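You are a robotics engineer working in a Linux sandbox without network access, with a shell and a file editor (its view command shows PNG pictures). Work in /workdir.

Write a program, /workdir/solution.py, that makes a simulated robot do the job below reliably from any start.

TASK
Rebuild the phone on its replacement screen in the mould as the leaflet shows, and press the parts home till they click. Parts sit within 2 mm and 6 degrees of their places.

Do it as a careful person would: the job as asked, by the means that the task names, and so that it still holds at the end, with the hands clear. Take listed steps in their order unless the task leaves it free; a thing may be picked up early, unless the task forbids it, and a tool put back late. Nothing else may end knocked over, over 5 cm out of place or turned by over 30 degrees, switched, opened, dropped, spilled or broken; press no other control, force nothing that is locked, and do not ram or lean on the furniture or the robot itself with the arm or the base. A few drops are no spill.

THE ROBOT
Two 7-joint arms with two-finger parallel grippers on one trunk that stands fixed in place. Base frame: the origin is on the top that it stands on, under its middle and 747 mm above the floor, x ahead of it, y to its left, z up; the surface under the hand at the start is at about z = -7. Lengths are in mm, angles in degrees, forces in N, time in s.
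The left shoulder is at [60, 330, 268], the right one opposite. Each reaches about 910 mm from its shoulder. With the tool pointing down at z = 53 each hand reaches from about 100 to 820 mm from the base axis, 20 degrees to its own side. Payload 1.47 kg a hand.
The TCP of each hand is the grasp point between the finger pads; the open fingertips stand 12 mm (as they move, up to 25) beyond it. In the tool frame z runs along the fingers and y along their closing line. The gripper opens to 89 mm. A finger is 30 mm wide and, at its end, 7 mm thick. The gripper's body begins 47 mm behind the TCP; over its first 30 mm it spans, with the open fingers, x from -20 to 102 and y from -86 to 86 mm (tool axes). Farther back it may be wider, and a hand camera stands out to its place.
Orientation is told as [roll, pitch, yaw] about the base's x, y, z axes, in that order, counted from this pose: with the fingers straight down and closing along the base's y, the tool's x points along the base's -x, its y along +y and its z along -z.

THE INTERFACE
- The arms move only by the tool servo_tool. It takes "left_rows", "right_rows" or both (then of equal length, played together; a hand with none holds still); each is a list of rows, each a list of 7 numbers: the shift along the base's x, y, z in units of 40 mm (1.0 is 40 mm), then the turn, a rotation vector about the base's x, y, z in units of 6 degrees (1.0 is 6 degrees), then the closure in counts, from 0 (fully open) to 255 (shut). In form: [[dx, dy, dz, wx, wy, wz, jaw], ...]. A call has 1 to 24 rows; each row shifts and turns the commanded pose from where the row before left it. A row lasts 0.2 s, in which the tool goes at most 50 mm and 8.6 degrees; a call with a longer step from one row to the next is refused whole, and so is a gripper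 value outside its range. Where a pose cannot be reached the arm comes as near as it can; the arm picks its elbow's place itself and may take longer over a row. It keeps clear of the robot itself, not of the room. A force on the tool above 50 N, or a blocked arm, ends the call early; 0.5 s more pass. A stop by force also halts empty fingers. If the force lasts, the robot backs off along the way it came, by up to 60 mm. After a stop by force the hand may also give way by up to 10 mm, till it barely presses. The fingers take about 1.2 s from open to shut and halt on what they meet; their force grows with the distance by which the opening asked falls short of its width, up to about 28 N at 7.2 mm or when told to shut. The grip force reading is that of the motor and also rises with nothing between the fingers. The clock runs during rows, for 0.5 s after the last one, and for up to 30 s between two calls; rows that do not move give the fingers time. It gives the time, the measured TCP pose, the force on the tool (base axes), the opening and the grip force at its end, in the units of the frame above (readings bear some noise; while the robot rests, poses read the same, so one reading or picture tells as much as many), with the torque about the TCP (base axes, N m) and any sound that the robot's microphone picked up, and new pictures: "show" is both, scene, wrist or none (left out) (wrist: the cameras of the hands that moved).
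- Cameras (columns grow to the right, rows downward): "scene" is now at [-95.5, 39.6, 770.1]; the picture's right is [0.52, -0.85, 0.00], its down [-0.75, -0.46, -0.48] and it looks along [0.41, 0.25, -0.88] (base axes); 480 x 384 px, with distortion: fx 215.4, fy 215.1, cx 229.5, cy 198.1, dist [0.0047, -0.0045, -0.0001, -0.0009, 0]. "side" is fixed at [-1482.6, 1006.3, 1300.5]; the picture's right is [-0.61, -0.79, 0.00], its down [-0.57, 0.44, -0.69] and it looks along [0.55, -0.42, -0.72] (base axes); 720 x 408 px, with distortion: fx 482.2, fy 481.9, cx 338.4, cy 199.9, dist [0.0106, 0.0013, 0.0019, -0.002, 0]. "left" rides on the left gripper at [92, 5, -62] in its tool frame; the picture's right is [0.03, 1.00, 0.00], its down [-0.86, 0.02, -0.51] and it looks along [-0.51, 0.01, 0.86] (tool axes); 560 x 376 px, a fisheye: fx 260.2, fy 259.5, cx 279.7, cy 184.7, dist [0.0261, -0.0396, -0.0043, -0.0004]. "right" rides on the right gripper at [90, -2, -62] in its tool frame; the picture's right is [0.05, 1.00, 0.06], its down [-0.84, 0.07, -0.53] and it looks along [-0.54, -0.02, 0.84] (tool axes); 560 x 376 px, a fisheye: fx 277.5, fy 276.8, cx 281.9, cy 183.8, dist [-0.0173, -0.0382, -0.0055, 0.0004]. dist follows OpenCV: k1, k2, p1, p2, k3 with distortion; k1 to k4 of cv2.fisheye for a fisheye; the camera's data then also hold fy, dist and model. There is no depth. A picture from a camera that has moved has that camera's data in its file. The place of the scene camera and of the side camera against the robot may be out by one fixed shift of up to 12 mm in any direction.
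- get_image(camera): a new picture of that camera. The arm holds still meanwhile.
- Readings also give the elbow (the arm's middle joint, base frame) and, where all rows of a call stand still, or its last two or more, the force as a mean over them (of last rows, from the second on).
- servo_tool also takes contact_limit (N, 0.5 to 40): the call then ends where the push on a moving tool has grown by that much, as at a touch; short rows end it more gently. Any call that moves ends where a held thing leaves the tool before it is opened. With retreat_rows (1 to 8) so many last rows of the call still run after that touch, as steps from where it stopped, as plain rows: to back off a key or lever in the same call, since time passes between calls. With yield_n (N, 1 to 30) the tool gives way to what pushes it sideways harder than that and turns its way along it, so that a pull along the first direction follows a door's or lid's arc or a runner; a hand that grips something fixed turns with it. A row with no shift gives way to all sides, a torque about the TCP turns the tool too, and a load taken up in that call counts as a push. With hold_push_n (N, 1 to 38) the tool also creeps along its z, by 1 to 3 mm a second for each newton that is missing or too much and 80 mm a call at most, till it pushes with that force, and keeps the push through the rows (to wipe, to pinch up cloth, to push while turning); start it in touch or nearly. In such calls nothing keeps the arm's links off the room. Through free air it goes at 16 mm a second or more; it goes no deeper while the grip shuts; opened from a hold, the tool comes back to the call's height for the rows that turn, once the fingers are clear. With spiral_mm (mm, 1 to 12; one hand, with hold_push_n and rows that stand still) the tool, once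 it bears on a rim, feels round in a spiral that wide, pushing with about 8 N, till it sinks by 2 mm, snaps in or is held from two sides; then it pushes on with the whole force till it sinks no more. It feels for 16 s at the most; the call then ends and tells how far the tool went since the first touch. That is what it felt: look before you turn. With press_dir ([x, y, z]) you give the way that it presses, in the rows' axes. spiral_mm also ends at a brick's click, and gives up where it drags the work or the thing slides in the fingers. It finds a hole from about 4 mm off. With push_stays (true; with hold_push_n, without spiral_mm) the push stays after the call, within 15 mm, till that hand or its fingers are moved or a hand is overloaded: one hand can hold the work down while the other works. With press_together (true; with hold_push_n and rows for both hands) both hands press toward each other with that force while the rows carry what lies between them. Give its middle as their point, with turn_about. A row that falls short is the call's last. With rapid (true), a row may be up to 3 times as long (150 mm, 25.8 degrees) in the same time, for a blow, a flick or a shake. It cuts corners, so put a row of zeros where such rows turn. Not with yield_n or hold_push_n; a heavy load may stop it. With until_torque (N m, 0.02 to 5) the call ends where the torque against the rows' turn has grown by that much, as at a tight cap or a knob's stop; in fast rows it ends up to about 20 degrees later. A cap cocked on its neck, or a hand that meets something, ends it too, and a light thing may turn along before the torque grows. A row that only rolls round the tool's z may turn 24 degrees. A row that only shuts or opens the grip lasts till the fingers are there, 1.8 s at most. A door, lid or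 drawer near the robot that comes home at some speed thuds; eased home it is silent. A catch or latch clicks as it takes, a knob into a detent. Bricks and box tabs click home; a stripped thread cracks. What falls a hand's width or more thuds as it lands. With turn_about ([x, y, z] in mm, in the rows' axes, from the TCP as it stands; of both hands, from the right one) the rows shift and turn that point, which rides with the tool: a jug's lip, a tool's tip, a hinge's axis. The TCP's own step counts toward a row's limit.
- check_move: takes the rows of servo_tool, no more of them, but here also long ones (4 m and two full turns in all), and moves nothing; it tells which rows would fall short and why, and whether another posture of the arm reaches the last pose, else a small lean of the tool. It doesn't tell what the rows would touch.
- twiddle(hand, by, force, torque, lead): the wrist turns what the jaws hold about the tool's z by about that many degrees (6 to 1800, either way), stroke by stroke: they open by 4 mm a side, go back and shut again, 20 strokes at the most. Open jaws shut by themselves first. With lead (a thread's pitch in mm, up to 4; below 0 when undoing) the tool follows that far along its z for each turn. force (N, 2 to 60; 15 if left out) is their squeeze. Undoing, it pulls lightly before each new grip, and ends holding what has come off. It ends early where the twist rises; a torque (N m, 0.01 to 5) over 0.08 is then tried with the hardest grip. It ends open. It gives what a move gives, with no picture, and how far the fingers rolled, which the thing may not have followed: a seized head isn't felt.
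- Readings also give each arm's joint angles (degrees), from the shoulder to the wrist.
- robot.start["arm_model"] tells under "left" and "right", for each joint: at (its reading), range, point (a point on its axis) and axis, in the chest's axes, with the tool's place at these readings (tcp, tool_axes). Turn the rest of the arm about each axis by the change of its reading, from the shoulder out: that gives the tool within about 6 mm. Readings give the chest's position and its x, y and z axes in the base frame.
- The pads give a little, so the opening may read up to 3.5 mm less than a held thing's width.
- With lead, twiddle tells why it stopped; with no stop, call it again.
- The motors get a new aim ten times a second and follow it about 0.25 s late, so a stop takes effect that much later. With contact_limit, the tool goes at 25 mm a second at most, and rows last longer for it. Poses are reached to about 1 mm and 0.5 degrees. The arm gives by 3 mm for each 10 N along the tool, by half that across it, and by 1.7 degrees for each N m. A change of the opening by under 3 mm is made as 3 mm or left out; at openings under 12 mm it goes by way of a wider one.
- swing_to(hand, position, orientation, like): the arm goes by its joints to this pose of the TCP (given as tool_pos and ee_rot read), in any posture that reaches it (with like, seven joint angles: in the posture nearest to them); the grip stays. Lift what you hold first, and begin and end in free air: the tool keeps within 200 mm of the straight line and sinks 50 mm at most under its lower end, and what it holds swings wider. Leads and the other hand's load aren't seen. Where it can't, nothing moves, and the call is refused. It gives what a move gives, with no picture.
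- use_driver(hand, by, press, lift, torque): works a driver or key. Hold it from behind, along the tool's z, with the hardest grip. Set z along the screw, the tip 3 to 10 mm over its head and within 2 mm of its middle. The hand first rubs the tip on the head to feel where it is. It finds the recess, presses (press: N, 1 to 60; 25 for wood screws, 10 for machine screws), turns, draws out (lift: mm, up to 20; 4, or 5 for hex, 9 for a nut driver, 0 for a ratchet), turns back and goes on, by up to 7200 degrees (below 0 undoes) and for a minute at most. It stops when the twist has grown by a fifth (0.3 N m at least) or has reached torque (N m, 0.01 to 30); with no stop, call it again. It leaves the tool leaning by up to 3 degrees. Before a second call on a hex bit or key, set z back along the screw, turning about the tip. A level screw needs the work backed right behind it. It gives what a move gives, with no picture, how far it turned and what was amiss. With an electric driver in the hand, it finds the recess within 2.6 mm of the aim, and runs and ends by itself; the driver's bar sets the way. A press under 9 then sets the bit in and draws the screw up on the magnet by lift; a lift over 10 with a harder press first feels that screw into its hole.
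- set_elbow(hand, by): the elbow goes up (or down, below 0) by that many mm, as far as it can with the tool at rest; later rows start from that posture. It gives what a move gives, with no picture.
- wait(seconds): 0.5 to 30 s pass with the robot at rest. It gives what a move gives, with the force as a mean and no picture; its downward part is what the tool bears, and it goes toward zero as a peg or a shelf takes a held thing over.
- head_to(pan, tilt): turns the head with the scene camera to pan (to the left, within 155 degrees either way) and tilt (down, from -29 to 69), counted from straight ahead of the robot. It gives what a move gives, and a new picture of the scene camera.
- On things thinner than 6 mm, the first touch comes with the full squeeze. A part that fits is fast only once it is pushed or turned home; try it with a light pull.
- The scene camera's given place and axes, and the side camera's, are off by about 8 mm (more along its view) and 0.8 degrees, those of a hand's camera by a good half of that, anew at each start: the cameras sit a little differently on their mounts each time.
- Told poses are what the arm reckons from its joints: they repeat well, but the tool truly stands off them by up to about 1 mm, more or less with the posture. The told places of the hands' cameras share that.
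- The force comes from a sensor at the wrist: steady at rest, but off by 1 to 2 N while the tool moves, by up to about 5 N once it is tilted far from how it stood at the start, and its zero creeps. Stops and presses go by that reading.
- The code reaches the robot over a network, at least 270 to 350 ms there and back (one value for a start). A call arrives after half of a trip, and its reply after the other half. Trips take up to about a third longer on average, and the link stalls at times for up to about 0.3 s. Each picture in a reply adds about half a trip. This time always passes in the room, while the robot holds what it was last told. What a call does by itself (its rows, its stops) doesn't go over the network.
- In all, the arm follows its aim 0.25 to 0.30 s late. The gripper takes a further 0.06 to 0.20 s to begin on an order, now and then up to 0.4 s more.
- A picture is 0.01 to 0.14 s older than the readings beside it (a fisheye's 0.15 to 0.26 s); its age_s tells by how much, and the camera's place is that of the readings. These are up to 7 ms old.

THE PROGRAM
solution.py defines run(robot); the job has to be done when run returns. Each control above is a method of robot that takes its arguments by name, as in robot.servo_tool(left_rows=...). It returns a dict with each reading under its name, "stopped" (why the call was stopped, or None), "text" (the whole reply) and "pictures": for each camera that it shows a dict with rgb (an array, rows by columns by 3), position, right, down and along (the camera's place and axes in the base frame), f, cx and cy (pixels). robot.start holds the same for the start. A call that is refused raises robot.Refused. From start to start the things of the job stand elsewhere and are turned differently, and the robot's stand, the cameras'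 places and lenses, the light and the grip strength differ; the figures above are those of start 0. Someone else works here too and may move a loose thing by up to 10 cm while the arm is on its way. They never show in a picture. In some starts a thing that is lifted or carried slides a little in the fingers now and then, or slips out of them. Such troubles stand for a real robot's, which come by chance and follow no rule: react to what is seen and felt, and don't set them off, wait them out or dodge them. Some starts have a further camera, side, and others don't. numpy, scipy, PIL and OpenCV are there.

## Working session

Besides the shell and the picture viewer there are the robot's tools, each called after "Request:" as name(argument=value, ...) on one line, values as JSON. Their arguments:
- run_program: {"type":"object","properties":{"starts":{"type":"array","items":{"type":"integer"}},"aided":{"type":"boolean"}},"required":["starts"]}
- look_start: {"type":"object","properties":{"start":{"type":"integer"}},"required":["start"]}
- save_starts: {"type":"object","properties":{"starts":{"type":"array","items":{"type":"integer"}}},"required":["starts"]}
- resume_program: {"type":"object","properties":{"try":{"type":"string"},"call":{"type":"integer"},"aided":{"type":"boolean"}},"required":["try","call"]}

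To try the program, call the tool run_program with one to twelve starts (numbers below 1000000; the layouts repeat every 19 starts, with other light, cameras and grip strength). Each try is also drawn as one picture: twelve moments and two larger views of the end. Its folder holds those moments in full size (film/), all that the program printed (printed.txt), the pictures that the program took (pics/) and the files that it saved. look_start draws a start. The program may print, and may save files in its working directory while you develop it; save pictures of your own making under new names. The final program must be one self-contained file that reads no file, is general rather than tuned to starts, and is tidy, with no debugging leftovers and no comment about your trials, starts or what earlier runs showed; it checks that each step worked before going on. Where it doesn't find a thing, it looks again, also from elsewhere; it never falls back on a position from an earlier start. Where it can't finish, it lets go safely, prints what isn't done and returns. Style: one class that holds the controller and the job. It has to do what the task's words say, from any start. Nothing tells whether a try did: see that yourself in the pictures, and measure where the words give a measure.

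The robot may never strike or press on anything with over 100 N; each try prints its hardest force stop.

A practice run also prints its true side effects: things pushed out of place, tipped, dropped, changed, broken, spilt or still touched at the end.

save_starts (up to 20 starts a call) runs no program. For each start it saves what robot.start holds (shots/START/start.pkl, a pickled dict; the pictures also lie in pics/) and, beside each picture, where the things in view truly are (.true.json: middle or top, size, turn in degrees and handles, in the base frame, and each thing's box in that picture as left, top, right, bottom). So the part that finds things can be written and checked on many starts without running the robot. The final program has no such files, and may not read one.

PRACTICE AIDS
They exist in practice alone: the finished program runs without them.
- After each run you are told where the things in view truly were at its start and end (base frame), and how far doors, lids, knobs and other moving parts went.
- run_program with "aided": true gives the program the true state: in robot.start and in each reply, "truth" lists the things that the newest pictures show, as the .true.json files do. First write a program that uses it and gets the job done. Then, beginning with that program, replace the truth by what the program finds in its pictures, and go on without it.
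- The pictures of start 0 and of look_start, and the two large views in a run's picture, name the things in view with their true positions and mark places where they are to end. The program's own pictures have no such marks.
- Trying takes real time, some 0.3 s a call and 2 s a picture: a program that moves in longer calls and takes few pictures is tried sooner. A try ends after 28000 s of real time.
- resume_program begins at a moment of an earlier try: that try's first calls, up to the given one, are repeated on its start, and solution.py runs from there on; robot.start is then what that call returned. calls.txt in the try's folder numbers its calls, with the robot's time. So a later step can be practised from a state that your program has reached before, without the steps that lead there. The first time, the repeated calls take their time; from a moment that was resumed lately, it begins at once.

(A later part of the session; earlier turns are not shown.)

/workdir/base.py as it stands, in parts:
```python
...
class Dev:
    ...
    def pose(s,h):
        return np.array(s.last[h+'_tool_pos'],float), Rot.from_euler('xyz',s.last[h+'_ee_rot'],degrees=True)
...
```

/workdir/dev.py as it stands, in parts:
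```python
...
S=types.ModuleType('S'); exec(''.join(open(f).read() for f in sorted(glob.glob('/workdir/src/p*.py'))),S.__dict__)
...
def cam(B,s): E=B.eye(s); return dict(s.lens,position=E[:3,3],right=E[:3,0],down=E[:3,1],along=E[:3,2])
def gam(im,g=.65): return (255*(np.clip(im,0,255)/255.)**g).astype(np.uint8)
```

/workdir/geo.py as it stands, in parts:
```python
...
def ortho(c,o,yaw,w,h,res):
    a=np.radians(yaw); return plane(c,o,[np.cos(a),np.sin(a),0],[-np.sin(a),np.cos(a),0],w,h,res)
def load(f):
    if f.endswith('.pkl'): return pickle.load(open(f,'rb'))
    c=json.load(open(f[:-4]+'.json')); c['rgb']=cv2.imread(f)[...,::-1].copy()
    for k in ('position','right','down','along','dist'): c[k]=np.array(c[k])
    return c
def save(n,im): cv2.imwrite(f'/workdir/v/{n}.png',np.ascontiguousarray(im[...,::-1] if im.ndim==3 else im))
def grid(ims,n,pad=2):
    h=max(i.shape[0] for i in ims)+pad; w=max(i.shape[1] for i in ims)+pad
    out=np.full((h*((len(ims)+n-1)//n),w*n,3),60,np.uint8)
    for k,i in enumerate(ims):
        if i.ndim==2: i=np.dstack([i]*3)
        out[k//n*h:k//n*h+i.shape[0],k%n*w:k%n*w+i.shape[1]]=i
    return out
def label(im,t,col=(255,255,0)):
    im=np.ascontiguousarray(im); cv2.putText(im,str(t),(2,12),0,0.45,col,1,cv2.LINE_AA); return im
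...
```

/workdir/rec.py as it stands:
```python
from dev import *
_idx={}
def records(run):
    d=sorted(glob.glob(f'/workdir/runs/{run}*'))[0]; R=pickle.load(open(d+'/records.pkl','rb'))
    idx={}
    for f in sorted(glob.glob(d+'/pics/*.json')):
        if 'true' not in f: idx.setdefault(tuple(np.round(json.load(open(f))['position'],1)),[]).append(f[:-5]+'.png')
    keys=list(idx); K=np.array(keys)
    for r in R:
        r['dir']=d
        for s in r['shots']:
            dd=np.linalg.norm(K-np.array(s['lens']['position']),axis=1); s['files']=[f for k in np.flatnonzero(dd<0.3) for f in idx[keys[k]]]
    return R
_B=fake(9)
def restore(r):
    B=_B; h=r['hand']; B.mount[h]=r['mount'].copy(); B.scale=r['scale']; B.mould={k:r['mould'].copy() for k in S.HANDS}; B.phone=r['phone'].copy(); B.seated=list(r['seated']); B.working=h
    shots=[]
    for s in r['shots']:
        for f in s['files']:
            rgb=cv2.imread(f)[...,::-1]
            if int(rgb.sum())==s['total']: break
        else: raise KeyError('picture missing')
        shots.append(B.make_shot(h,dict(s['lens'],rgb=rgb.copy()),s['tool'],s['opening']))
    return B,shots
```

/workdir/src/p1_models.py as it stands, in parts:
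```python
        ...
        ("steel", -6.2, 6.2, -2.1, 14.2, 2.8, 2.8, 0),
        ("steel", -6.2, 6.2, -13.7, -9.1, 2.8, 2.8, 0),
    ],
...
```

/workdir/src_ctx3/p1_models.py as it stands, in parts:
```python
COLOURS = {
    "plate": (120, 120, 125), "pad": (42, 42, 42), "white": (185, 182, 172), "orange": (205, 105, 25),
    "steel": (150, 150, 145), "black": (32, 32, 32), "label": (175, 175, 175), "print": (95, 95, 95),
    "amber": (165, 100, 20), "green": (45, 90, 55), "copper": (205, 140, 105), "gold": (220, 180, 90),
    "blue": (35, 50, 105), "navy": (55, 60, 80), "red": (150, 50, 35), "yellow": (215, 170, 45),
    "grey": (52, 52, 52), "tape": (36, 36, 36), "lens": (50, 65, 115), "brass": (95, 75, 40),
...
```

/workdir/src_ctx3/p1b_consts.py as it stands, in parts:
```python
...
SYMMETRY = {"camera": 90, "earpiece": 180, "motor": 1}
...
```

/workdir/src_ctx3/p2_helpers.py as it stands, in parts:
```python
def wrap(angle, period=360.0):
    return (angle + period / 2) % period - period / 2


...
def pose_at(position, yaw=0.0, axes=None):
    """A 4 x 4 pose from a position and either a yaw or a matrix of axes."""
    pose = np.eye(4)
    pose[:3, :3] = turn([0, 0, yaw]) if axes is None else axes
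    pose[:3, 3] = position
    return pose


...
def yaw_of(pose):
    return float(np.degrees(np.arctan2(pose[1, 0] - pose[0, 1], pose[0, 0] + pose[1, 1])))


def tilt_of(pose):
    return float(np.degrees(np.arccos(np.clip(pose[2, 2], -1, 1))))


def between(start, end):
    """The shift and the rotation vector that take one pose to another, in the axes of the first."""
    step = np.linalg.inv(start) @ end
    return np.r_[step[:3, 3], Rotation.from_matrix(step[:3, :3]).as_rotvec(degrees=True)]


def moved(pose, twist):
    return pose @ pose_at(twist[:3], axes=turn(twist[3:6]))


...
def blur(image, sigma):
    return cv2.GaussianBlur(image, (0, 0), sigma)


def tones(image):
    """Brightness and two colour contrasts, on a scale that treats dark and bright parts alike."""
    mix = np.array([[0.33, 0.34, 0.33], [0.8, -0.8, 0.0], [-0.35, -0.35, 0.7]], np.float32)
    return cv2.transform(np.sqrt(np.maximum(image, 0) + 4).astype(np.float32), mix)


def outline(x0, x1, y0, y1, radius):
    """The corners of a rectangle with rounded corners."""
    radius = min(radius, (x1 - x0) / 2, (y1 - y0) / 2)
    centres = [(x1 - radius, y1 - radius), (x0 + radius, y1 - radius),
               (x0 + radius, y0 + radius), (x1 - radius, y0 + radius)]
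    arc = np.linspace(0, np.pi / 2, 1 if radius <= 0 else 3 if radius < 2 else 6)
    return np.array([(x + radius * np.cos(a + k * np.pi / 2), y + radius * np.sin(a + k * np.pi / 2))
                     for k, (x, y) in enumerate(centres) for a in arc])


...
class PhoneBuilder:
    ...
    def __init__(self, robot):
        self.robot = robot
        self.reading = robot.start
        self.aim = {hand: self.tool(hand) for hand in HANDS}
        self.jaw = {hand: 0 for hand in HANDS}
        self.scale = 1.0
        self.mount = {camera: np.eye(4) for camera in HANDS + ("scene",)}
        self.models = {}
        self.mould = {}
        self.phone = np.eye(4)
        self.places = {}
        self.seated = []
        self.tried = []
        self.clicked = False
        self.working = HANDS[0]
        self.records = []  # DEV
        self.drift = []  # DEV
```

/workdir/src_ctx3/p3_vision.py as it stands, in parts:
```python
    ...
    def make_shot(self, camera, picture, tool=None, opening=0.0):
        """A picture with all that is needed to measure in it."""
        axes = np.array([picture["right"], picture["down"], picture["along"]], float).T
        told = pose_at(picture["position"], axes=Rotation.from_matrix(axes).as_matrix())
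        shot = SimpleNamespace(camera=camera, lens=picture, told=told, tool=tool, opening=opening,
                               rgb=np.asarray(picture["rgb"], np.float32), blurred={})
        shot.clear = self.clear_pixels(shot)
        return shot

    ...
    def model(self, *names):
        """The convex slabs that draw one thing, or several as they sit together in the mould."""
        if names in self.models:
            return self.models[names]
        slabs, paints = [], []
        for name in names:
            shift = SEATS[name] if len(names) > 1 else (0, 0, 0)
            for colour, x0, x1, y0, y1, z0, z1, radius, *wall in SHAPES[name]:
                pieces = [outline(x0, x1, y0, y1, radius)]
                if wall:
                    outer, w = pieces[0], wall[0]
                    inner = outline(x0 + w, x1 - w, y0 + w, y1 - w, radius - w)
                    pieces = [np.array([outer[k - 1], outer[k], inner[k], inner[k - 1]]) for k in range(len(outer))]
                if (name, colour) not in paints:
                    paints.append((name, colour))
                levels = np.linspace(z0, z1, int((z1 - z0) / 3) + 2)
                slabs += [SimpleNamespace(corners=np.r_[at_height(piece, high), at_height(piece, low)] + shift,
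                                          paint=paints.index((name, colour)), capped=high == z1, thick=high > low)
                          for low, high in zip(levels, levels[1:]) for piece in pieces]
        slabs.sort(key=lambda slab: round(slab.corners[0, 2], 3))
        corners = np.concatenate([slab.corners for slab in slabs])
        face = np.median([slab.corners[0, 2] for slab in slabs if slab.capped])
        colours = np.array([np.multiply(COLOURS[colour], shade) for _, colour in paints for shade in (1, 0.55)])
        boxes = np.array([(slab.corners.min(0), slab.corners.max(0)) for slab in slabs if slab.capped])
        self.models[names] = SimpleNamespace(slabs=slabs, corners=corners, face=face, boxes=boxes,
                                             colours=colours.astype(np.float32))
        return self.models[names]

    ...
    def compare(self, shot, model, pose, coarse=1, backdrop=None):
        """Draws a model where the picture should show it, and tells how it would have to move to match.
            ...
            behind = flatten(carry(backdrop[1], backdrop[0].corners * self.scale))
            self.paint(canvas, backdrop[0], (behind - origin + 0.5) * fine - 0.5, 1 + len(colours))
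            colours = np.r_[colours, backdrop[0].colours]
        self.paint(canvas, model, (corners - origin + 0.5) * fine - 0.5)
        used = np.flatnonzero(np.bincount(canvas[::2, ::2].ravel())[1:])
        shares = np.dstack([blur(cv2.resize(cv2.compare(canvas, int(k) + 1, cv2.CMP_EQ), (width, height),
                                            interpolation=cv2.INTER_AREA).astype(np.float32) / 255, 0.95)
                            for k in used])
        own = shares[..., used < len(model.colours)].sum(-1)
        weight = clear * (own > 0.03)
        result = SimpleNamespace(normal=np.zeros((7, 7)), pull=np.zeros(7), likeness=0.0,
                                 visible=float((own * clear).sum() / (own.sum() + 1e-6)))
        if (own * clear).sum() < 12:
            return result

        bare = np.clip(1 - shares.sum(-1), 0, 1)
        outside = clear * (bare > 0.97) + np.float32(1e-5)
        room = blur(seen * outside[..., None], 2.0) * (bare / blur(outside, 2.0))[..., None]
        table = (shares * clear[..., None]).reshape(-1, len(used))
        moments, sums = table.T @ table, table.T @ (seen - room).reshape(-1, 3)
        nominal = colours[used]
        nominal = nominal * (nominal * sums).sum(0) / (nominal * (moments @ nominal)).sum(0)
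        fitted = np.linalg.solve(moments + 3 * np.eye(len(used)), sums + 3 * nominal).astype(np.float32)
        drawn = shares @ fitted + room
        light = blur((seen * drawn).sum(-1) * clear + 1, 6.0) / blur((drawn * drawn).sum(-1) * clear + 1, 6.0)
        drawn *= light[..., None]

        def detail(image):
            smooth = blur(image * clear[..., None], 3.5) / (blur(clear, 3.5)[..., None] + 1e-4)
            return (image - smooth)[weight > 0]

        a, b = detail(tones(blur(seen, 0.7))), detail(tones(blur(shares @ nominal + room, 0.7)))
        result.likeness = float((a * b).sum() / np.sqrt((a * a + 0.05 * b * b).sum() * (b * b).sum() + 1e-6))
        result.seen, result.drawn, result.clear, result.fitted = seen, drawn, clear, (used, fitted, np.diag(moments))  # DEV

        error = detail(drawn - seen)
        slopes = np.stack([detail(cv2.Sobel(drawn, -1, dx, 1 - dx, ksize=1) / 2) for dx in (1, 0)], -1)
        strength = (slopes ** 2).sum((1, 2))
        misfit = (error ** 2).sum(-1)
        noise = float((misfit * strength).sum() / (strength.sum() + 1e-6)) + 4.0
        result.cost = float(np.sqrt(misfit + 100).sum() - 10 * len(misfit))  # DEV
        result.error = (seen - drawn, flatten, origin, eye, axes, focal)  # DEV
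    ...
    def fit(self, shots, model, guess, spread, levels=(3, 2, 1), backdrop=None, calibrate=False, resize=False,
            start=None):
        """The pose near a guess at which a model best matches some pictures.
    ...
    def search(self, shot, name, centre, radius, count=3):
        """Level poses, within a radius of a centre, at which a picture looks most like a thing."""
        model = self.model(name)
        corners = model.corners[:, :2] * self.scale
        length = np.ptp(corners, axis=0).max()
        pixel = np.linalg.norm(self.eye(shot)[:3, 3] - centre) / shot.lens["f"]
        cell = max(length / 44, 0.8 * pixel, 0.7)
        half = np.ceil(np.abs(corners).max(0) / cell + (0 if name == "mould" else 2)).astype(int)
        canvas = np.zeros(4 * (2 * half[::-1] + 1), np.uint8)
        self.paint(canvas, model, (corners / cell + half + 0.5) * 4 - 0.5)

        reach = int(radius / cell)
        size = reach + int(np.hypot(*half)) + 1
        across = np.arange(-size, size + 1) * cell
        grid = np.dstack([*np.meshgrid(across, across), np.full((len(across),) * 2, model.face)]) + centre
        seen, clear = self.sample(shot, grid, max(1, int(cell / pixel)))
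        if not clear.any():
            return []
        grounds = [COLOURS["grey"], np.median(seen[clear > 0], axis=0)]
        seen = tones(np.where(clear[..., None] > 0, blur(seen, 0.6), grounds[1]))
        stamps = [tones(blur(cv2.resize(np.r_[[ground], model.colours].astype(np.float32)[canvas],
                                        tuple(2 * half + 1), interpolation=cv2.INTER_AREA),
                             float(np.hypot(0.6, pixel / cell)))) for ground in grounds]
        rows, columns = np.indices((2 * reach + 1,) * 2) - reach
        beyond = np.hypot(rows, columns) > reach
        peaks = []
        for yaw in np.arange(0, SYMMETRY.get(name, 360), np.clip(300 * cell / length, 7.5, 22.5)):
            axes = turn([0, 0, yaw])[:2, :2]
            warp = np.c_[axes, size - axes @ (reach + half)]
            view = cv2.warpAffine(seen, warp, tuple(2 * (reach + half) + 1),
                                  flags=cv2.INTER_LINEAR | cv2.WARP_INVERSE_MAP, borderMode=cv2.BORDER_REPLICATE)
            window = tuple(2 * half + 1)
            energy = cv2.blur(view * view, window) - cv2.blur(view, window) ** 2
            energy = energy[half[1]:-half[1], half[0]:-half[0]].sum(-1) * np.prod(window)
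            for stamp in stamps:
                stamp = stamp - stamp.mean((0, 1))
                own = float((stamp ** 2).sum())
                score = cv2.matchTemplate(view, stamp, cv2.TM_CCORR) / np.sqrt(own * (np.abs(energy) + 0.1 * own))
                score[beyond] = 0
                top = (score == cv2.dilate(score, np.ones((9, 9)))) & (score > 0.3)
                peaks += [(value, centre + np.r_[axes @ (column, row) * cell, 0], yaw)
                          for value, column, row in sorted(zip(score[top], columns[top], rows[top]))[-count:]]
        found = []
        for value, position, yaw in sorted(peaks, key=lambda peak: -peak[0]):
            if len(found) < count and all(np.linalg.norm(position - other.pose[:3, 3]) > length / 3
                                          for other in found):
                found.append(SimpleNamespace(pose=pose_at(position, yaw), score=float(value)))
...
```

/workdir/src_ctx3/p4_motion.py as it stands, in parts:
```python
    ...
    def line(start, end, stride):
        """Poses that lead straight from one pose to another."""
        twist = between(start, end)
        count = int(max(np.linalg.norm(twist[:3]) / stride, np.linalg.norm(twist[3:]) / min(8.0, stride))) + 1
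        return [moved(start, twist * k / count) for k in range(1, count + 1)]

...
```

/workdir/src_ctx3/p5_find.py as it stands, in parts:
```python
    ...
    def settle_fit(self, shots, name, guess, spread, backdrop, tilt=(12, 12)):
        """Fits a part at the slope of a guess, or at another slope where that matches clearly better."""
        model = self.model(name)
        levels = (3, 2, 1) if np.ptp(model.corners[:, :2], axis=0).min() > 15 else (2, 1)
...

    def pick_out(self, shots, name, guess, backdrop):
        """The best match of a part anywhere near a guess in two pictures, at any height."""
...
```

View /workdir/v/b.png

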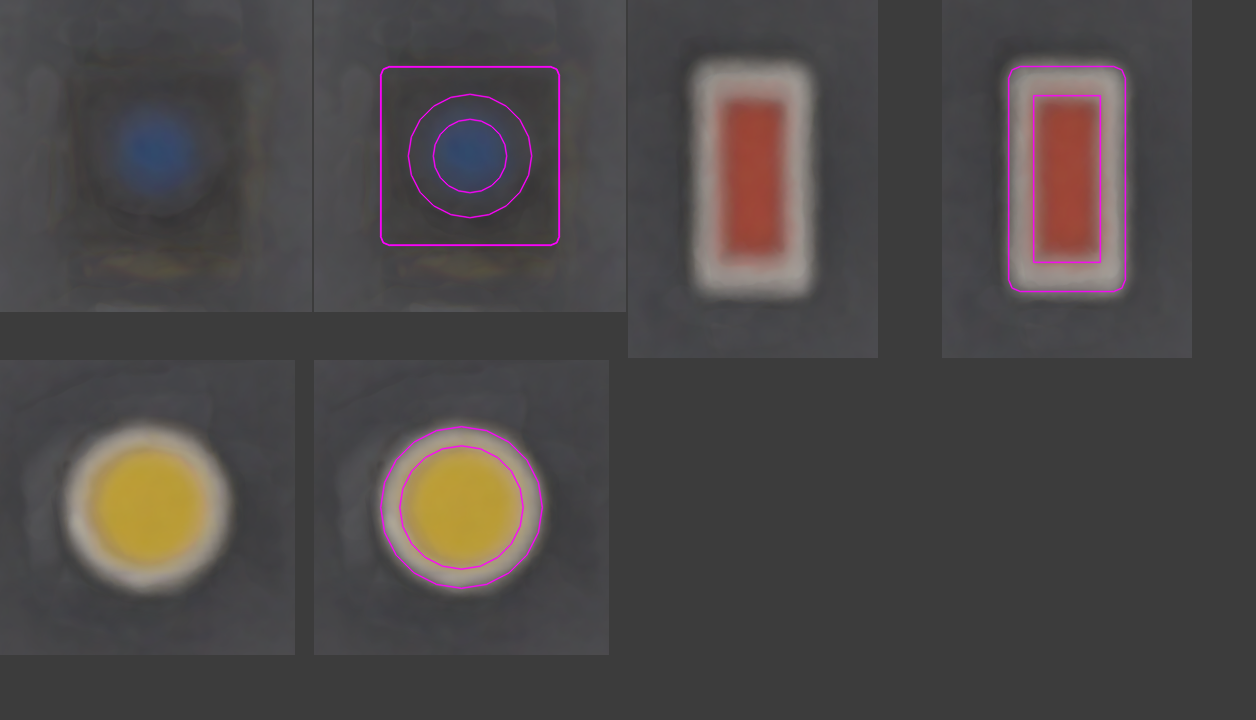

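View /workdir/v/a.png

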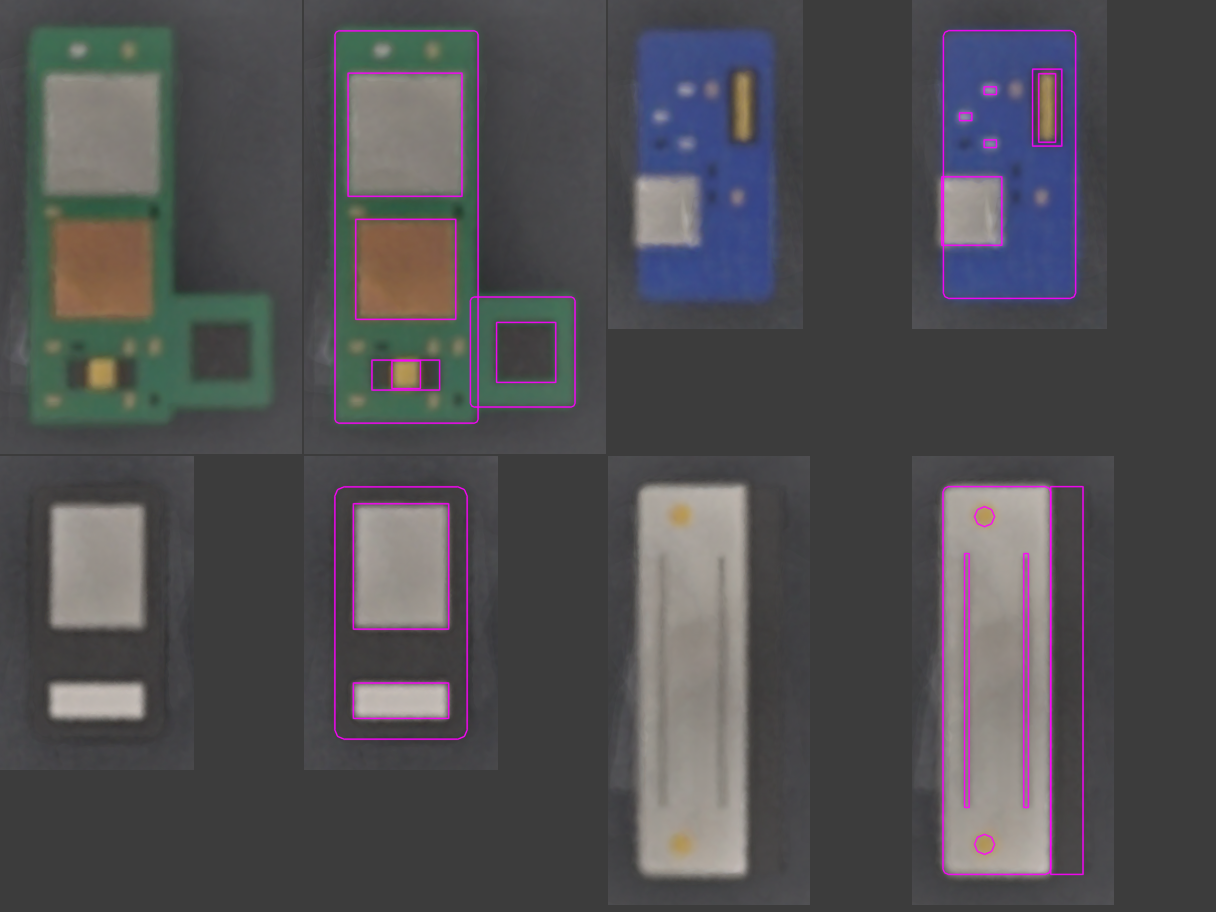

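```bash
cd /workdir && python3 - <<'EOF'
p='src/p1_models.py'; s=open(p).read()
s=s.replace('("steel", -6.2, 6.2, -13.7','("white", -6.2, 6.2, -13.7')
open(p,'w').write(s)
p='src/p2_helpers.py'; s=open(p).read()
s=s.replace("mix = np.array([[0.33, 0.34, 0.33], [0.8, -0.8, 0.0], [-0.35, -0.35, 0.7]], np.float32)","mix = np.array([[0.33, 0.34, 0.33], [0.8 * CH, -0.8 * CH, 0.0], [-0.35 * CH, -0.35 * CH, 0.7 * CH]], np.float32)")
s=s.replace("        self.models = {}\n","        self.gain = {camera: np.ones(3, np.float32) for camera in self.mount}\n        self.models = {}\n")
s="\nCH = 2.0\n"+s
open(p,'w').write(s)
p='src/p3_vision.py'; s=open(p).read()
s=s.replace('''rgb=np.asarray(picture["rgb"], np.float32), blurred''','''rgb=np.asarray(picture["rgb"], np.float32) / self.gain[camera], blurred''')
s=s.replace("for shade in (1, 0.55)","for shade in (1, 0.45)")
s=s.replace('''        nominal = nominal * (nominal * sums).sum(0) / (nominal * (moments @ nominal)).sum(0)
''','''        result.gain = (nominal * sums).sum(0) / (nominal * (moments @ nominal)).sum(0)
        plain = shares @ nominal * np.clip(result.gain.mean(), 0.75, 1.35) + room
        nominal = nominal * result.gain
''')
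s=s.replace('''        a, b = detail(tones(blur(seen, 0.7))), detail(tones(blur(shares @ nominal + room, 0.7)))
''','''        real, expected = tones(blur(seen, 0.7)), tones(blur(plain, 0.7))
        a, b = detail(real), detail(expected)
        result.feat = (a, b, (real - expected)[weight * own > 0.5 * (weight * own).max()])  # DEV
''')
open(p,'w').write(s)
s=open('rec.py').read()
s=s.replace("        r['dir']=d\n","        r['dir']=d; r.setdefault('gain',_G.get((run,r['hand']),np.ones(3)))\n").replace("_idx={}","_G=pickle.load(open('/workdir/gains.pkl','rb'))").replace("B.working=h\n","B.working=h; B.gain[h]=np.float32(r['gain'])\n")
open('rec.py','w').write(s)
EOF
cat > u6.py <<'EOF'
from rec import *
RUNS=['029_start10','029_start18','029_start5','030_start3','030_start[1]','030_start6','030_start12']
F=pickle.load(open('fits.pkl','rb')); S.CH=float(sys.argv[1]); out=[]; t0=time.time()
for run in RUNS:
    R=records(run); line={}
    for r in R:
        if r['tag']!='survey': continue
        B,(s,)=restore(r)
        for n in S.ORDER:
            P=F[run,n][1]; d0=np.linalg.norm(P[:2,3]-r['centre'][:2]); pk=B.search(s,n,r['centre'],170,4); rank='-'
            for k,p in enumerate(pk):
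                m=B.fit([s],B.model(n),p.pose,(5,5,.01,.01,.01,10),(2,1))
                ok=np.linalg.norm(m.pose[:2,3]-P[:2,3])<6 and (n in('camera',) or abs(S.wrap(S.yaw_of(m.pose)-S.yaw_of(P),S.SYMMETRY.get(n,360)))<15)
                if ok: rank=f'{k}:{p.score:.2f}'
                if hasattr(m.matches[0],'feat'): out.append(dict(run=run,n=n,ok=ok,score=p.score,like=m.likeness,vis=m.visible,feat=m.matches[0].feat,pose=m.pose,d=np.linalg.norm(m.pose[:2,3]-P[:2,3])))
            if d0<160 and B.compare(s,B.model(n),P,2).visible>.9: line.setdefault(n,[]).append(rank+('' if rank[0]=='0' or not pk else f'<{pk[0].score:.2f}'))
    print(run,'|'.join(n[:4]+' '+','.join(line.get(n,['?'])) for n in S.ORDER))
pickle.dump(out,open(f'cand{sys.argv[1]}.pkl','wb')); print(time.time()-t0)
EOF
python3 u6.py 1 > o1.txt & python3 u6.py 2.5 > o2.txt; wait; cat o1.txt o2.txt
```

```text
029_start10 scre 0:0.76,0:0.83|fram 0:0.71|main 0:0.87,0:0.79|came 0:0.64|earp 0:0.85,0:0.85|sock 0:0.87,0:0.82|moto 0:0.92|loud 0:0.92|batt 0:0.92|shie -<0.93,0:0.92|cove 2:0.43<0.53
029_start18 scre 0:0.81,0:0.79|fram 0:0.81|main 0:0.86,0:0.79|came 0:0.50|earp 0:0.88,0:0.85|sock 0:0.84,0:0.79|moto 0:0.91|loud 0:0.92|batt 0:0.93|shie -<0.94,0:0.91|cove 0:0.54
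029_start5 scre 0:0.75|fram 0:0.82,0:0.86|main 0:0.88,0:0.89|came 0:0.54|earp 0:0.85|sock 0:0.80|moto ?|loud 0:0.91|batt 0:0.92|shie 0:0.91|cove 1:0.54<0.64
030_start3 scre 0:0.90,0:0.91|fram 0:0.86|main 0:0.89,0:0.90|came -<0.58|earp 0:0.84,0:0.89|sock 0:0.81|moto 0:0.87|loud 0:0.91,0:0.93|batt 0:0.88,0:0.90|shie 0:0.91|cove 0:0.55
030_start[1] scre 0:0.88,0:0.90|fram 0:0.90|main 0:0.90,0:0.82|came -<0.61|earp 0:0.80,0:0.83|sock 0:0.84|moto 0:0.85|loud 0:0.90|batt 0:0.94|shie -<0.93,-<0.94|cove 0:0.64,0:0.60
030_start6 scre 0:0.79|fram 0:0.68,0:0.72|main 0:0.93,0:0.93|came 0:0.56|earp 0:0.89|sock 0:0.87|moto 0:0.92|loud 0:0.91|batt 0:0.94|shie -<0.95,-<0.95|cove -<0.48
030_start12 scre 0:0.76,0:0.85|fram 0:0.67|main 0:0.88,0:0.90|came -<0.56|earp 0:0.76,0:0.92|sock 0:0.82,0:0.87|moto 0:0.91|loud 0:0.91,0:0.87|batt 0:0.91,0:0.90|shie -<0.93|cove 0:0.61,-<0.50
383.02001690864563
029_start10 scre 0:0.76,0:0.88|fram 0:0.78|main 0:0.83,0:0.85|came 3:0.45<0.59|earp 0:0.80,0:0.88|sock 0:0.83,0:0.83|moto 0:0.93|loud 0:0.92|batt 0:0.90|shie 0:0.93,0:0.91|cove 0:0.71
029_start18 scre 0:0.81,0:0.83|fram 0:0.83|main 0:0.75,0:0.83|came 0:0.65|earp 0:0.89,0:0.88|sock 0:0.81,0:0.86|moto 0:0.90|loud 0:0.92|batt 0:0.92|shie 0:0.93,0:0.91|cove 0:0.75
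029_start5 scre 0:0.73|fram 0:0.77,0:0.82|main 0:0.87,0:0.91|came -<0.56|earp 0:0.82|sock 0:0.73|moto ?|loud 0:0.91|batt 0:0.91|shie 0:0.91|cove 0:0.56
030_start3 scre 0:0.87,0:0.88|fram 0:0.78|main 0:0.85,0:0.88|came 0:0.66|earp 0:0.81,0:0.86|sock 0:0.74|moto 0:0.89|loud 0:0.91,0:0.93|batt 0:0.78,0:0.82|shie 0:0.90|cove 0:0.69
030_start[1] scre 0:0.85,0:0.87|fram 0:0.85|main 0:0.83,0:0.86|came 3:0.37<0.52|earp 0:0.75,0:0.78|sock 0:0.82|moto 0:0.82|loud 0:0.89|batt 0:0.93|shie -<0.93,-<0.94|cove 0:0.69,0:0.66
030_start6 scre 0:0.71|fram 0:0.71,0:0.73|main 0:0.86,0:0.90|came 0:0.74|earp 0:0.88|sock 0:0.88|moto 0:0.91|loud 0:0.91|batt 0:0.93|shie -<0.95,0:0.95|cove 0:0.53
030_start12 scre 0:0.81,0:0.89|fram 0:0.73|main 0:0.83,0:0.91|came 2:0.45<0.55|earp 2:0.68<0.74,0:0.92|sock 0:0.78,0:0.87|moto 0:0.93|loud 0:0.91,0:0.86|batt 0:0.88,0:0.88|shie 0:0.92|cove 0:0.81,0:0.67
387.78502321243286
```

```bash
cd /workdir && cat > u7.py <<'EOF'
from dev import *
C=pickle.load(open('cand2.5.pkl','rb'))
for c in C: c['feat']=[f*np.array([1,.4,.4],np.float32) for f in c['feat']]
C+=pickle.load(open('cand1.pkl','rb'))
def score(c,ch,wl,wc,amp):
    a,b,d=c['feat']; w=np.array([1,ch,ch]); a=a*w; b=b*w
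    A,Bb=(a*a).sum(),(b*b).sum()
    ncc=(a*b).sum()/np.sqrt((A+amp*Bb)*(Bb+amp*A))*(1+amp)
    m=np.abs(d).mean(0)
    return ncc*c['vis']-wl*max(0,m[0]-1)-wc*np.hypot(*m[1:])
for par in [(1,0,0,0),(2,0,0,0),(2,0,0,.2),(2,0,.3,.2),(2,.05,.3,.2),(3,.05,.3,.2),(3,.05,.5,.2),(4,.05,.5,.2),(3,.1,.5,.1)]:
    print(par)
    L=[]
    for n in S.ORDER:
        T={};Fa=[]
        for c in C:
            if c['n']==n:
                v=score(c,*par)
                if c['ok']: T[c['run']]=max(T.get(c['run'],-9),v)
                elif c['d']>12: Fa.append(v)
        L.append('%s %.2f/%.2f'%(n[:4],min(T.values()),max(Fa)))
    print('   ',' '.join(L))
EOF
python3 u7.py
```

```text
(1, 0, 0, 0)
    scre 0.92/0.53 fram 0.93/0.35 main 0.83/0.70 came 0.54/0.91 earp 0.82/0.80 sock 0.80/0.72 moto 0.83/0.84 loud 0.91/0.77 batt 0.93/0.77 shie 0.96/0.97 cove 0.73/0.68
(2, 0, 0, 0)
    scre 0.91/0.72 fram 0.92/0.38 main 0.89/0.59 came 0.30/0.86 earp 0.78/0.82 sock 0.80/0.72 moto 0.81/0.85 loud 0.90/0.80 batt 0.92/0.70 shie 0.96/0.95 cove 0.72/0.62
(2, 0, 0, 0.2)
    scre 0.91/0.72 fram 0.91/0.37 main 0.89/0.56 came 0.30/0.85 earp 0.78/0.82 sock 0.79/0.70 moto 0.81/0.82 loud 0.89/0.77 batt 0.91/0.67 shie 0.95/0.95 cove 0.72/0.60
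(2, 0, 0.3, 0.2)
    scre 0.83/0.65 fram 0.83/0.24 main 0.76/0.36 came 0.20/0.76 earp 0.64/0.67 sock 0.46/0.53 moto 0.60/0.56 loud 0.84/0.71 batt 0.86/0.57 shie 0.90/0.92 cove 0.43/0.26
(2, 0.05, 0.3, 0.2)
    scre 0.83/0.60 fram 0.83/0.21 main 0.76/0.36 came 0.20/0.76 earp 0.63/0.67 sock 0.46/0.53 moto 0.55/0.55 loud 0.75/0.69 batt 0.86/0.57 shie 0.90/0.92 cove 0.42/0.26
(3, 0.05, 0.3, 0.2)
    scre 0.83/0.71 fram 0.81/0.26 main 0.77/0.33 came 0.03/0.74 earp 0.65/0.70 sock 0.46/0.54 moto 0.57/0.57 loud 0.74/0.70 batt 0.85/0.54 shie 0.90/0.90 cove 0.41/0.22
(3, 0.05, 0.5, 0.2)
    scre 0.78/0.67 fram 0.76/0.18 main 0.68/0.19 came -0.04/0.68 earp 0.56/0.60 sock 0.22/0.43 moto 0.44/0.41 loud 0.70/0.66 batt 0.80/0.51 shie 0.85/0.88 cove 0.21/0.05
(4, 0.05, 0.5, 0.2)
    scre 0.78/0.72 fram 0.75/0.22 main 0.68/0.21 came -0.14/0.68 earp 0.58/0.61 sock 0.22/0.43 moto 0.45/0.42 loud 0.68/0.67 batt 0.80/0.52 shie 0.85/0.86 cove 0.21/0.07
(3, 0.1, 0.5, 0.1)
    scre 0.78/0.62 fram 0.78/0.16 main 0.68/0.16 came -0.04/0.68 earp 0.55/0.60 sock 0.25/0.44 moto 0.39/0.40 loud 0.62/0.66 batt 0.80/0.51 shie 0.85/0.88 cove 0.21/0.05
```

```bash
cd /workdir && cat > u8.py <<'EOF'
from rec import *
exec(open('u7.py').read().split('for par in')[0].split('\n',1)[1])
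RR={}; ims=[]
for n in ['screen','camera','earpiece','socket board','motor','loudspeaker','shield']:
    fa=sorted([c for c in C if c['n']==n and c['d']>12],key=lambda c:-score(c,2,.05,.3,.2)); seen=[]; sel=[]
    for c in fa:
        if len(sel)<8 and not any(c['run']==o['run'] and np.linalg.norm(c['pose'][:2,3]-o['pose'][:2,3])<10 for o in sel): sel.append(c)
    tr=sorted([c for c in C if c['n']==n and c['ok']],key=lambda c:score(c,2,.05,.3,.2))[:4:2]
    for c in sel+tr:
        R=RR.setdefault(c['run'],None) or records(c['run']); RR[c['run']]=R
        r=min((r for r in R if r['tag']=='survey'),key=lambda r:np.linalg.norm(r['centre']-c['pose'][:3,3])); B,(s,)=restore(r)
        W=max(60,np.ptp(B.model(n).corners,axis=0).max()*1.6)
        ims.append(label(gam(ortho(cam(B,s),c['pose'][:3,3],S.yaw_of(c['pose']),W,W,W/120),.8),'%s %.2f'%(n[:4],score(c,2,.05,.3,.2)),(0,255,0) if c['ok'] else (255,0,0)))
save('a',grid(ims,10))
EOF
python3 u8.py
```

```text
(no output)
```

View /workdir/v/a.png

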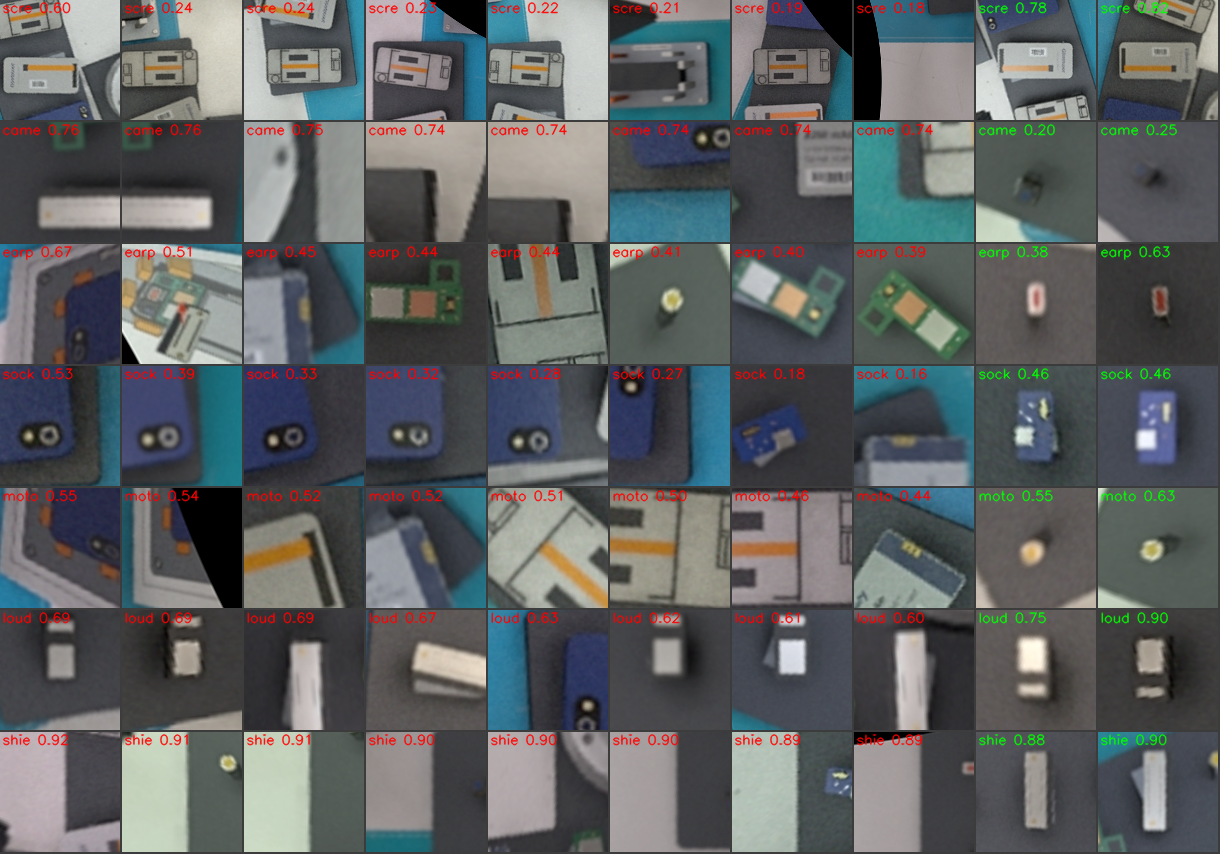

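```bash
cd /workdir && python3 - <<'EOF'
p='src/p3_vision.py'; s=open(p).read()
s=s.replace('''half = np.ceil(np.abs(corners).max(0) / cell + (0 if name == "mould" else 2)).astype(int)''','''half = np.ceil(np.maximum(np.abs(corners).max(0), WIN) / cell + (0 if name == "mould" else 2)).astype(int)''')
s=s.replace('grounds = [COLOURS["grey"]','grounds = [COLOURS["rest"]')
s=s.replace("seen = tones(np.where(clear[..., None] > 0, blur(seen, 0.6), grounds[1]))","seen = tones(np.where(clear[..., None] > 0, blur(seen, 0.6), grounds[1]), model.vivid)")
s=s.replace("float(np.hypot(0.6, pixel / cell)))) for ground","float(np.hypot(0.6, pixel / cell))), model.vivid) for ground")
s=s.replace("face=face, boxes=boxes,","face=face, boxes=boxes, vivid=VIVID.get(names[0], CH),")
s=s.replace("tones(blur(seen, 0.7)), tones(blur(plain, 0.7))","tones(blur(seen, 0.7), model.vivid), tones(blur(plain, 0.7), model.vivid)")
open(p,'w').write(s)
p='src/p2_helpers.py'; s=open(p).read()
s=s.replace("def tones(image):","def tones(image, vivid):").replace("mix = np.array([[0.33, 0.34, 0.33], [0.8 * CH, -0.8 * CH, 0.0], [-0.35 * CH, -0.35 * CH, 0.7 * CH]], np.float32)","mix = np.array([[0.33, 0.34, 0.33], [0.8, -0.8, 0.0], [-0.35, -0.35, 0.7]]) * [[1], [vivid], [vivid]]")
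s=s.replace("CH = 2.0\n","CH = 2.0\nWIN = 9\nVIVID = {'camera': 6.0, 'cover': 4.0}\n")
open(p,'w').write(s)
EOF
cat > u9.py <<'EOF'
from rec import *
RUNS=['029_start10','029_start18','029_start5','030_start3','030_start[1]','030_start6','030_start12']
F=pickle.load(open('fits.pkl','rb')); RR={r:records(r) for r in RUNS}
import rec
def ev(n):
    rec._B.models={}; L=[]
    for run in RUNS:
        t,f,fp=0,0,None; P=F[run,n][1]
        for r in RR[run]:
            if r['tag']!='survey': continue
            B,(s,)=restore(r)
            for p in B.search(s,n,r['centre'],170,4):
                if np.linalg.norm(p.pose[:2,3]-P[:2,3])<12: t=max(t,p.score)
                elif p.score>f: f=p.score
        L.append('%.2f/%.2f'%(t,f))
    return ' '.join(L)
exec(sys.argv[1])
EOF
python3 u9.py "
for v,w in ((4,9),(6,9),(12,9),(6,13),(12,6)):
    S.VIVID['camera']=v; S.WIN=w; print(v,w,ev('camera'))
for v in (4,7): S.VIVID['cover']=v; print('cover',v,ev('cover'))
" > o1.txt & python3 u9.py "
for n in ('earpiece','motor','socket board','loudspeaker','shield','main board'): print(n,ev(n))" > o2.txt; wait; cat o1.txt o2.txt
```

```text
4 9 0.00/0.72 0.60/0.77 0.47/0.73 0.59/0.66 0.47/0.72 0.69/0.74 0.00/0.82
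6 9 0.44/0.80 0.63/0.80 0.56/0.80 0.66/0.74 0.56/0.81 0.72/0.78 0.00/0.86
12 9 0.56/0.85 0.65/0.81 0.67/0.85 0.71/0.79 0.66/0.87 0.75/0.81 0.51/0.88
6 13 0.00/0.73 0.60/0.73 0.00/0.81 0.61/0.66 0.00/0.81 0.69/0.71 0.00/0.85
12 6 0.65/0.88 0.70/0.81 0.74/0.85 0.76/0.78 0.74/0.81 0.78/0.81 0.60/0.83
cover 4 0.80/0.47 0.83/0.56 0.60/0.60 0.74/0.46 0.70/0.62 0.61/0.59 0.87/0.51
cover 7 0.83/0.48 0.85/0.57 0.68/0.62 0.76/0.47 0.71/0.64 0.65/0.60 0.88/0.53
earpiece 0.88/0.67 0.88/0.66 0.82/0.68 0.85/0.66 0.77/0.75 0.88/0.68 0.92/0.77
motor 0.93/0.67 0.89/0.68 0.81/0.58 0.88/0.70 0.80/0.71 0.92/0.64 0.92/0.71
socket board 0.84/0.48 0.86/0.50 0.72/0.46 0.72/0.48 0.81/0.51 0.88/0.52 0.87/0.51
loudspeaker 0.91/0.75 0.92/0.71 0.91/0.72 0.93/0.72 0.87/0.70 0.89/0.70 0.90/0.73
shield 0.93/0.81 0.93/0.78 0.91/0.78 0.91/0.82 0.94/0.76 0.95/0.80 0.93/0.77
main board 0.86/0.58 0.84/0.64 0.91/0.60 0.87/0.61 0.87/0.60 0.89/0.58 0.91/0.65
```

```bash
cd /workdir && python3 - <<'EOF'
p='src/p3_vision.py'; s=open(p).read()
a=s.index("            energy = cv2.blur(view * view"); b=s.index("                score[beyond] = 0")
s=s[:a]+'''            mean, square = (cv2.blur(image, window)[half[1]:-half[1], half[0]:-half[0]] for image in (view, view ** 2))
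            energy = np.abs(square - mean ** 2).sum(-1) * np.prod(window)
            for stamp in stamps:
                tint = np.abs(mean - stamp.mean((0, 1))) / np.float32([TL, TC * model.vivid, TC * model.vivid])
                stamp = stamp - stamp.mean((0, 1))
                own = float((stamp ** 2).sum())
                score = cv2.matchTemplate(view, stamp, cv2.TM_CCORR) * 1.1 / np.sqrt((own + 0.1 * energy) * (energy + 0.1 * own))
                score -= 0.1 * np.maximum(tint - 1, 0).sum(-1)
'''+s[b:]
open(p,'w').write(s)
p='src/p2_helpers.py'; s=open(p).read()
s=s.replace("CH = 2.0\n","CH = 2.0\nTL, TC = 1.5, 0.4\n")
open(p,'w').write(s)
EOF
python3 u9.py "
for v,w in ((6,9),(12,9),(6,6),(12,6),(25,6)):
    S.VIVID['camera']=v; S.WIN=w; print(v,w,ev('camera'))
for v in (4,7): S.VIVID['cover']=v; print('cover',v,ev('cover'))
" > o1.txt & python3 u9.py "
for n in ('earpiece','motor','socket board','loudspeaker','shield','main board'): print(n,ev(n))" > o2.txt; wait; cat o1.txt o2.txt
```

```text
6 9 0.45/0.44 0.67/0.48 0.59/0.57 0.71/0.42 0.58/0.52 0.76/0.58 0.44/0.38
12 9 0.59/0.46 0.69/0.49 0.71/0.57 0.77/0.44 0.69/0.52 0.79/0.49 0.55/0.40
6 6 0.58/0.48 0.73/0.52 0.71/0.58 0.77/0.48 0.71/0.56 0.81/0.63 0.57/0.43
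12 6 0.69/0.49 0.75/0.53 0.80/0.59 0.82/0.48 0.78/0.56 0.83/0.55 0.65/0.44
25 6 0.73/0.49 0.76/0.53 0.82/0.59 0.83/0.48 0.80/0.56 0.83/0.55 0.68/0.44
cover 4 0.84/0.45 0.85/0.39 0.61/0.40 0.78/0.00 0.73/0.40 0.63/0.62 0.90/0.31
cover 7 0.87/0.47 0.88/0.39 0.70/0.40 0.81/0.00 0.74/0.42 0.68/0.62 0.92/0.36
earpiece 0.93/0.66 0.93/0.69 0.84/0.69 0.88/0.68 0.69/0.60 0.91/0.70 0.96/0.64
motor 0.96/0.71 0.94/0.71 0.86/0.58 0.92/0.61 0.75/0.57 0.96/0.65 0.95/0.68
socket board 0.87/0.38 0.90/0.48 0.70/0.31 0.72/0.32 0.73/0.53 0.92/0.47 0.91/0.54
loudspeaker 0.93/0.78 0.97/0.75 0.93/0.75 0.94/0.74 0.70/0.60 0.91/0.72 0.92/0.75
shield 0.93/0.82 0.95/0.79 0.93/0.79 0.92/0.83 0.81/0.72 0.91/0.80 0.92/0.80
main board 0.88/0.57 0.88/0.59 0.95/0.56 0.89/0.59 0.89/0.59 0.88/0.59 0.95/0.64
```

```bash
cd /workdir && python3 - <<'EOF'
p='src/p3_vision.py'; s=open(p).read()
s=s.replace('''half = np.ceil(np.maximum(np.abs(corners).max(0), WIN) / cell + (0 if name == "mould" else 2)).astype(int)''','''half = np.ceil(np.abs(corners).max(0) / cell + (0 if name == "mould" else 2)).astype(int)''')
s=s.replace("np.float32([TL, TC * model.vivid, TC * model.vivid])","np.float32([2] + [0.4 * model.vivid] * 2)")
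s=s.replace("score = cv2.matchTemplate(view, stamp, cv2.TM_CCORR) * 1.1 / np.sqrt((own + 0.1 * energy) * (energy + 0.1 * own))\n","score = agreement(cv2.matchTemplate(view, stamp, cv2.TM_CCORR), energy, float((stamp ** 2).sum()))\n").replace("                own = float((stamp ** 2).sum())\n","")
a=s.index("        real, expected = tones("); b=s.index("        result.seen, result.drawn")
s=s[:a]+'''        ground = (seen * (clear * (1 - own))[..., None]).sum((0, 1)) / ((clear * (1 - own)).sum() + 1e-3)
        alone = shares[..., mine] @ nominal[mine] + (1 - own)[..., None] * ground
        real, expected, pattern = (detail(tones(blur(image, 0.7), model.vivid))
                                   for image in (seen, shares @ nominal + room, alone))
        found = pattern + real - expected
        result.likeness = float(agreement((found * pattern).sum(), (found ** 2).sum(), (pattern ** 2).sum()))
'''+s[b:]
s=s.replace("        own = shares[..., used < len(model.colours)].sum(-1)\n","        mine = used < len(model.colours)\n        own = shares[..., mine].sum(-1)\n")
s=s.replace('''        plain = shares @ nominal * np.clip(result.gain.mean(), 0.75, 1.35) + room
        nominal = nominal * result.gain
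''','''        nominal = nominal * np.clip(result.gain.mean(), 0.6, 1.6)
''')
open(p,'w').write(s)
p='src/p2_helpers.py'; s=open(p).read()
s=s.replace("TL, TC = 1.5, 0.4\n","").replace("WIN = 9\n","").replace("{'camera': 6.0, 'cover': 4.0}","{'camera': 10.0, 'cover': 6.0}")
s=s.replace("def outline(",'''def agreement(product, first, second):
    """The correlation of two patterns from their product and their energies; less where one is much stronger."""
    return 1.1 * product / np.sqrt((first + 0.1 * second) * (second + 0.1 * first) + 1e-6)


def outline(''')
open(p,'w').write(s)
EOF
cat > u10.py <<'EOF'
from rec import *
import rec
RUNS=['029_start10','029_start18','029_start5','030_start3','030_start[1]','030_start6','030_start12']
F=pickle.load(open('fits.pkl','rb')); RR={r:records(r) for r in RUNS}; rng=np.random.default_rng(1)
for n in sys.argv[1:]:
    L=[];E=[]
    for run in RUNS:
        k,P,h=F[run,n]; r=RR[run][k]; B,shots=restore(r); T=r['guess']
        g=S.moved(T,np.r_[rng.normal(0,1.2,2),0,0,0,rng.normal(0,3)]); g[2,3]=r['mould'][2,3]-7.2
        m=B.settle_fit(shots,n,g,(4,4,4,12),None); f=B.settle_fit(shots,n,g@S.pose_at((0,0,0),45 if n=='camera' else 90 if n=='earpiece' else 180),(4,4,4,12),None)
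        o=[x for x in B.pick_out(shots,n,g,None)]; fa=max([x.likeness*x.visible for x in o if np.linalg.norm(x.pose[:2,3]-P[:2,3])>8],default=0); ok=max([x.likeness*x.visible for x in o if np.linalg.norm(x.pose[:2,3]-P[:2,3])<1],default=0)
        L.append('%.2f/%.2f/%.2f/%.2f'%(m.likeness,ok,f.likeness,fa)); E.append(np.r_[S.between(T,m.pose)[[0,1,5]],m.pose[2,3]-r['mould'][2,3],S.tilt_of(m.pose)])
    print('%-13s'%n,' '.join(L).replace('0.','.'),'\n      ',np.mean(E,0),np.std(E,0))
EOF
python3 u10.py screen frame "main board" camera earpiece > o1.txt & python3 u10.py "socket board" motor loudspeaker battery shield cover > o2.txt; wait; cat o1.txt o2.txt
```

```text
screen        .78/.79/.21/.54 .86/.86/.23/.10 .88/.88/.20/.16 .85/.83/.19/.15 .88/.86/.22/.10 .86/.86/.23/.20 .89/.89/.22/.11 
       [-0.11 -0.12 -0.17 -6.51  0.  ] [0.32 0.4  0.3  0.79 0.  ]
frame         .71/.73/.18/.25 .85/.83/.27/.07 .85/.85/.31/.09 .88/.87/.23/.27 .89/.87/.18/.12 .86/.87/.35/.11 .79/.79/.24/.30 
       [ 0.19 -0.09 -0.01 -7.09  0.  ] [0.15 0.36 0.27 0.74 0.  ]
main board    .85/.85/.02/.30 .88/.88/.08/.24 .87/.87/.09/.20 .84/.85/.02/.21 .87/.88/.09/.44 .84/.84/.09/.20 .84/.84/-.01/.08 
       [ 0.04 -0.2  -0.08 -7.37  0.  ] [0.33 0.61 0.36 0.67 0.  ]
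camera        .81/.82/.72/-.01 .75/.76/.65/.23 .91/.91/.90/-.02 .90/.90/.87/.63 .92/.92/.89/.47 .91/.87/.86/.31 .63/.63/.50/-.24 
       [-0.06  0.02 -0.02 -6.57  0.  ] [0.46 0.54 1.11 0.63 0.  ]
earpiece      .92/.92/.38/.21 .92/.92/.17/.20 .94/.94/.29/.34 .91/.91/.33/.34 .93/.93/.31/.40 .94/.94/.22/.38 .89/.89/.27/.15 
       [ 0.17  0.04  0.01 -7.22  0.  ] [0.21 0.4  0.39 0.72 0.  ]
socket board  .93/.93/.31/.32 .90/.90/.21/.28 .87/.87/.21/-.00 .88/.88/.17/.20 .92/.92/.19/.26 .91/.91/.23/.27 .89/.89/.23/.25 
       [ 0.02  0.35 -0.1  -7.18  0.  ] [0.37 0.4  0.35 0.62 0.  ]
motor         .93/.93/.93/.35 .90/.90/.90/.39 .94/.94/.94/.45 .91/.91/.91/.59 .95/.95/.94/.45 .91/.91/.91/.34 .92/.92/.92/.25 
       [ 0.14 -0.04 -0.01 -7.47  0.  ] [0.34 0.29 3.36 0.8  0.  ]
loudspeaker   .93/.93/.50/.63 .90/.90/.56/.63 .87/.87/.56/.59 .92/.92/.58/.63 .95/.95/.62/.65 .95/.95/-.04/.65 .84/.84/.12/.62 
       [-0.19 -0.16 -0.17 -7.19  0.  ] [0.31 0.4  0.45 0.85 0.  ]
battery       .86/.86/.24/.24 .84/.84/.25/.36 .78/.78/.23/.22 .83/.82/.22/.08 .85/.85/.18/.17 .85/.85/.17/.19 .80/.80/.24/.17 
       [ 0.1  -0.04  0.17 -7.02  0.  ] [0.4  0.18 0.43 0.55 0.  ]
shield        .84/.84/.04/.86 .94/.94/.25/.63 .92/.92/-.07/.92 .78/.78/.01/.50 .83/.83/.10/.53 .90/.90/-.05/.90 .76/.75/-.03/.53 
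       [-0.28  0.07 -0.15 -7.    0.  ] [0.24 0.5  0.31 0.46 0.  ]
cover         .64/.64/.45/.41 .59/.60/.29/.47 .66/.66/.31/.39 .69/.69/.16/.00 .78/.78/.35/.32 .68/.00/.39/.16 .66/.69/.34/.14 
       [ 0.19  0.03 -0.28 -9.75  0.37] [0.39 0.41 0.65 1.49 0.91]
```

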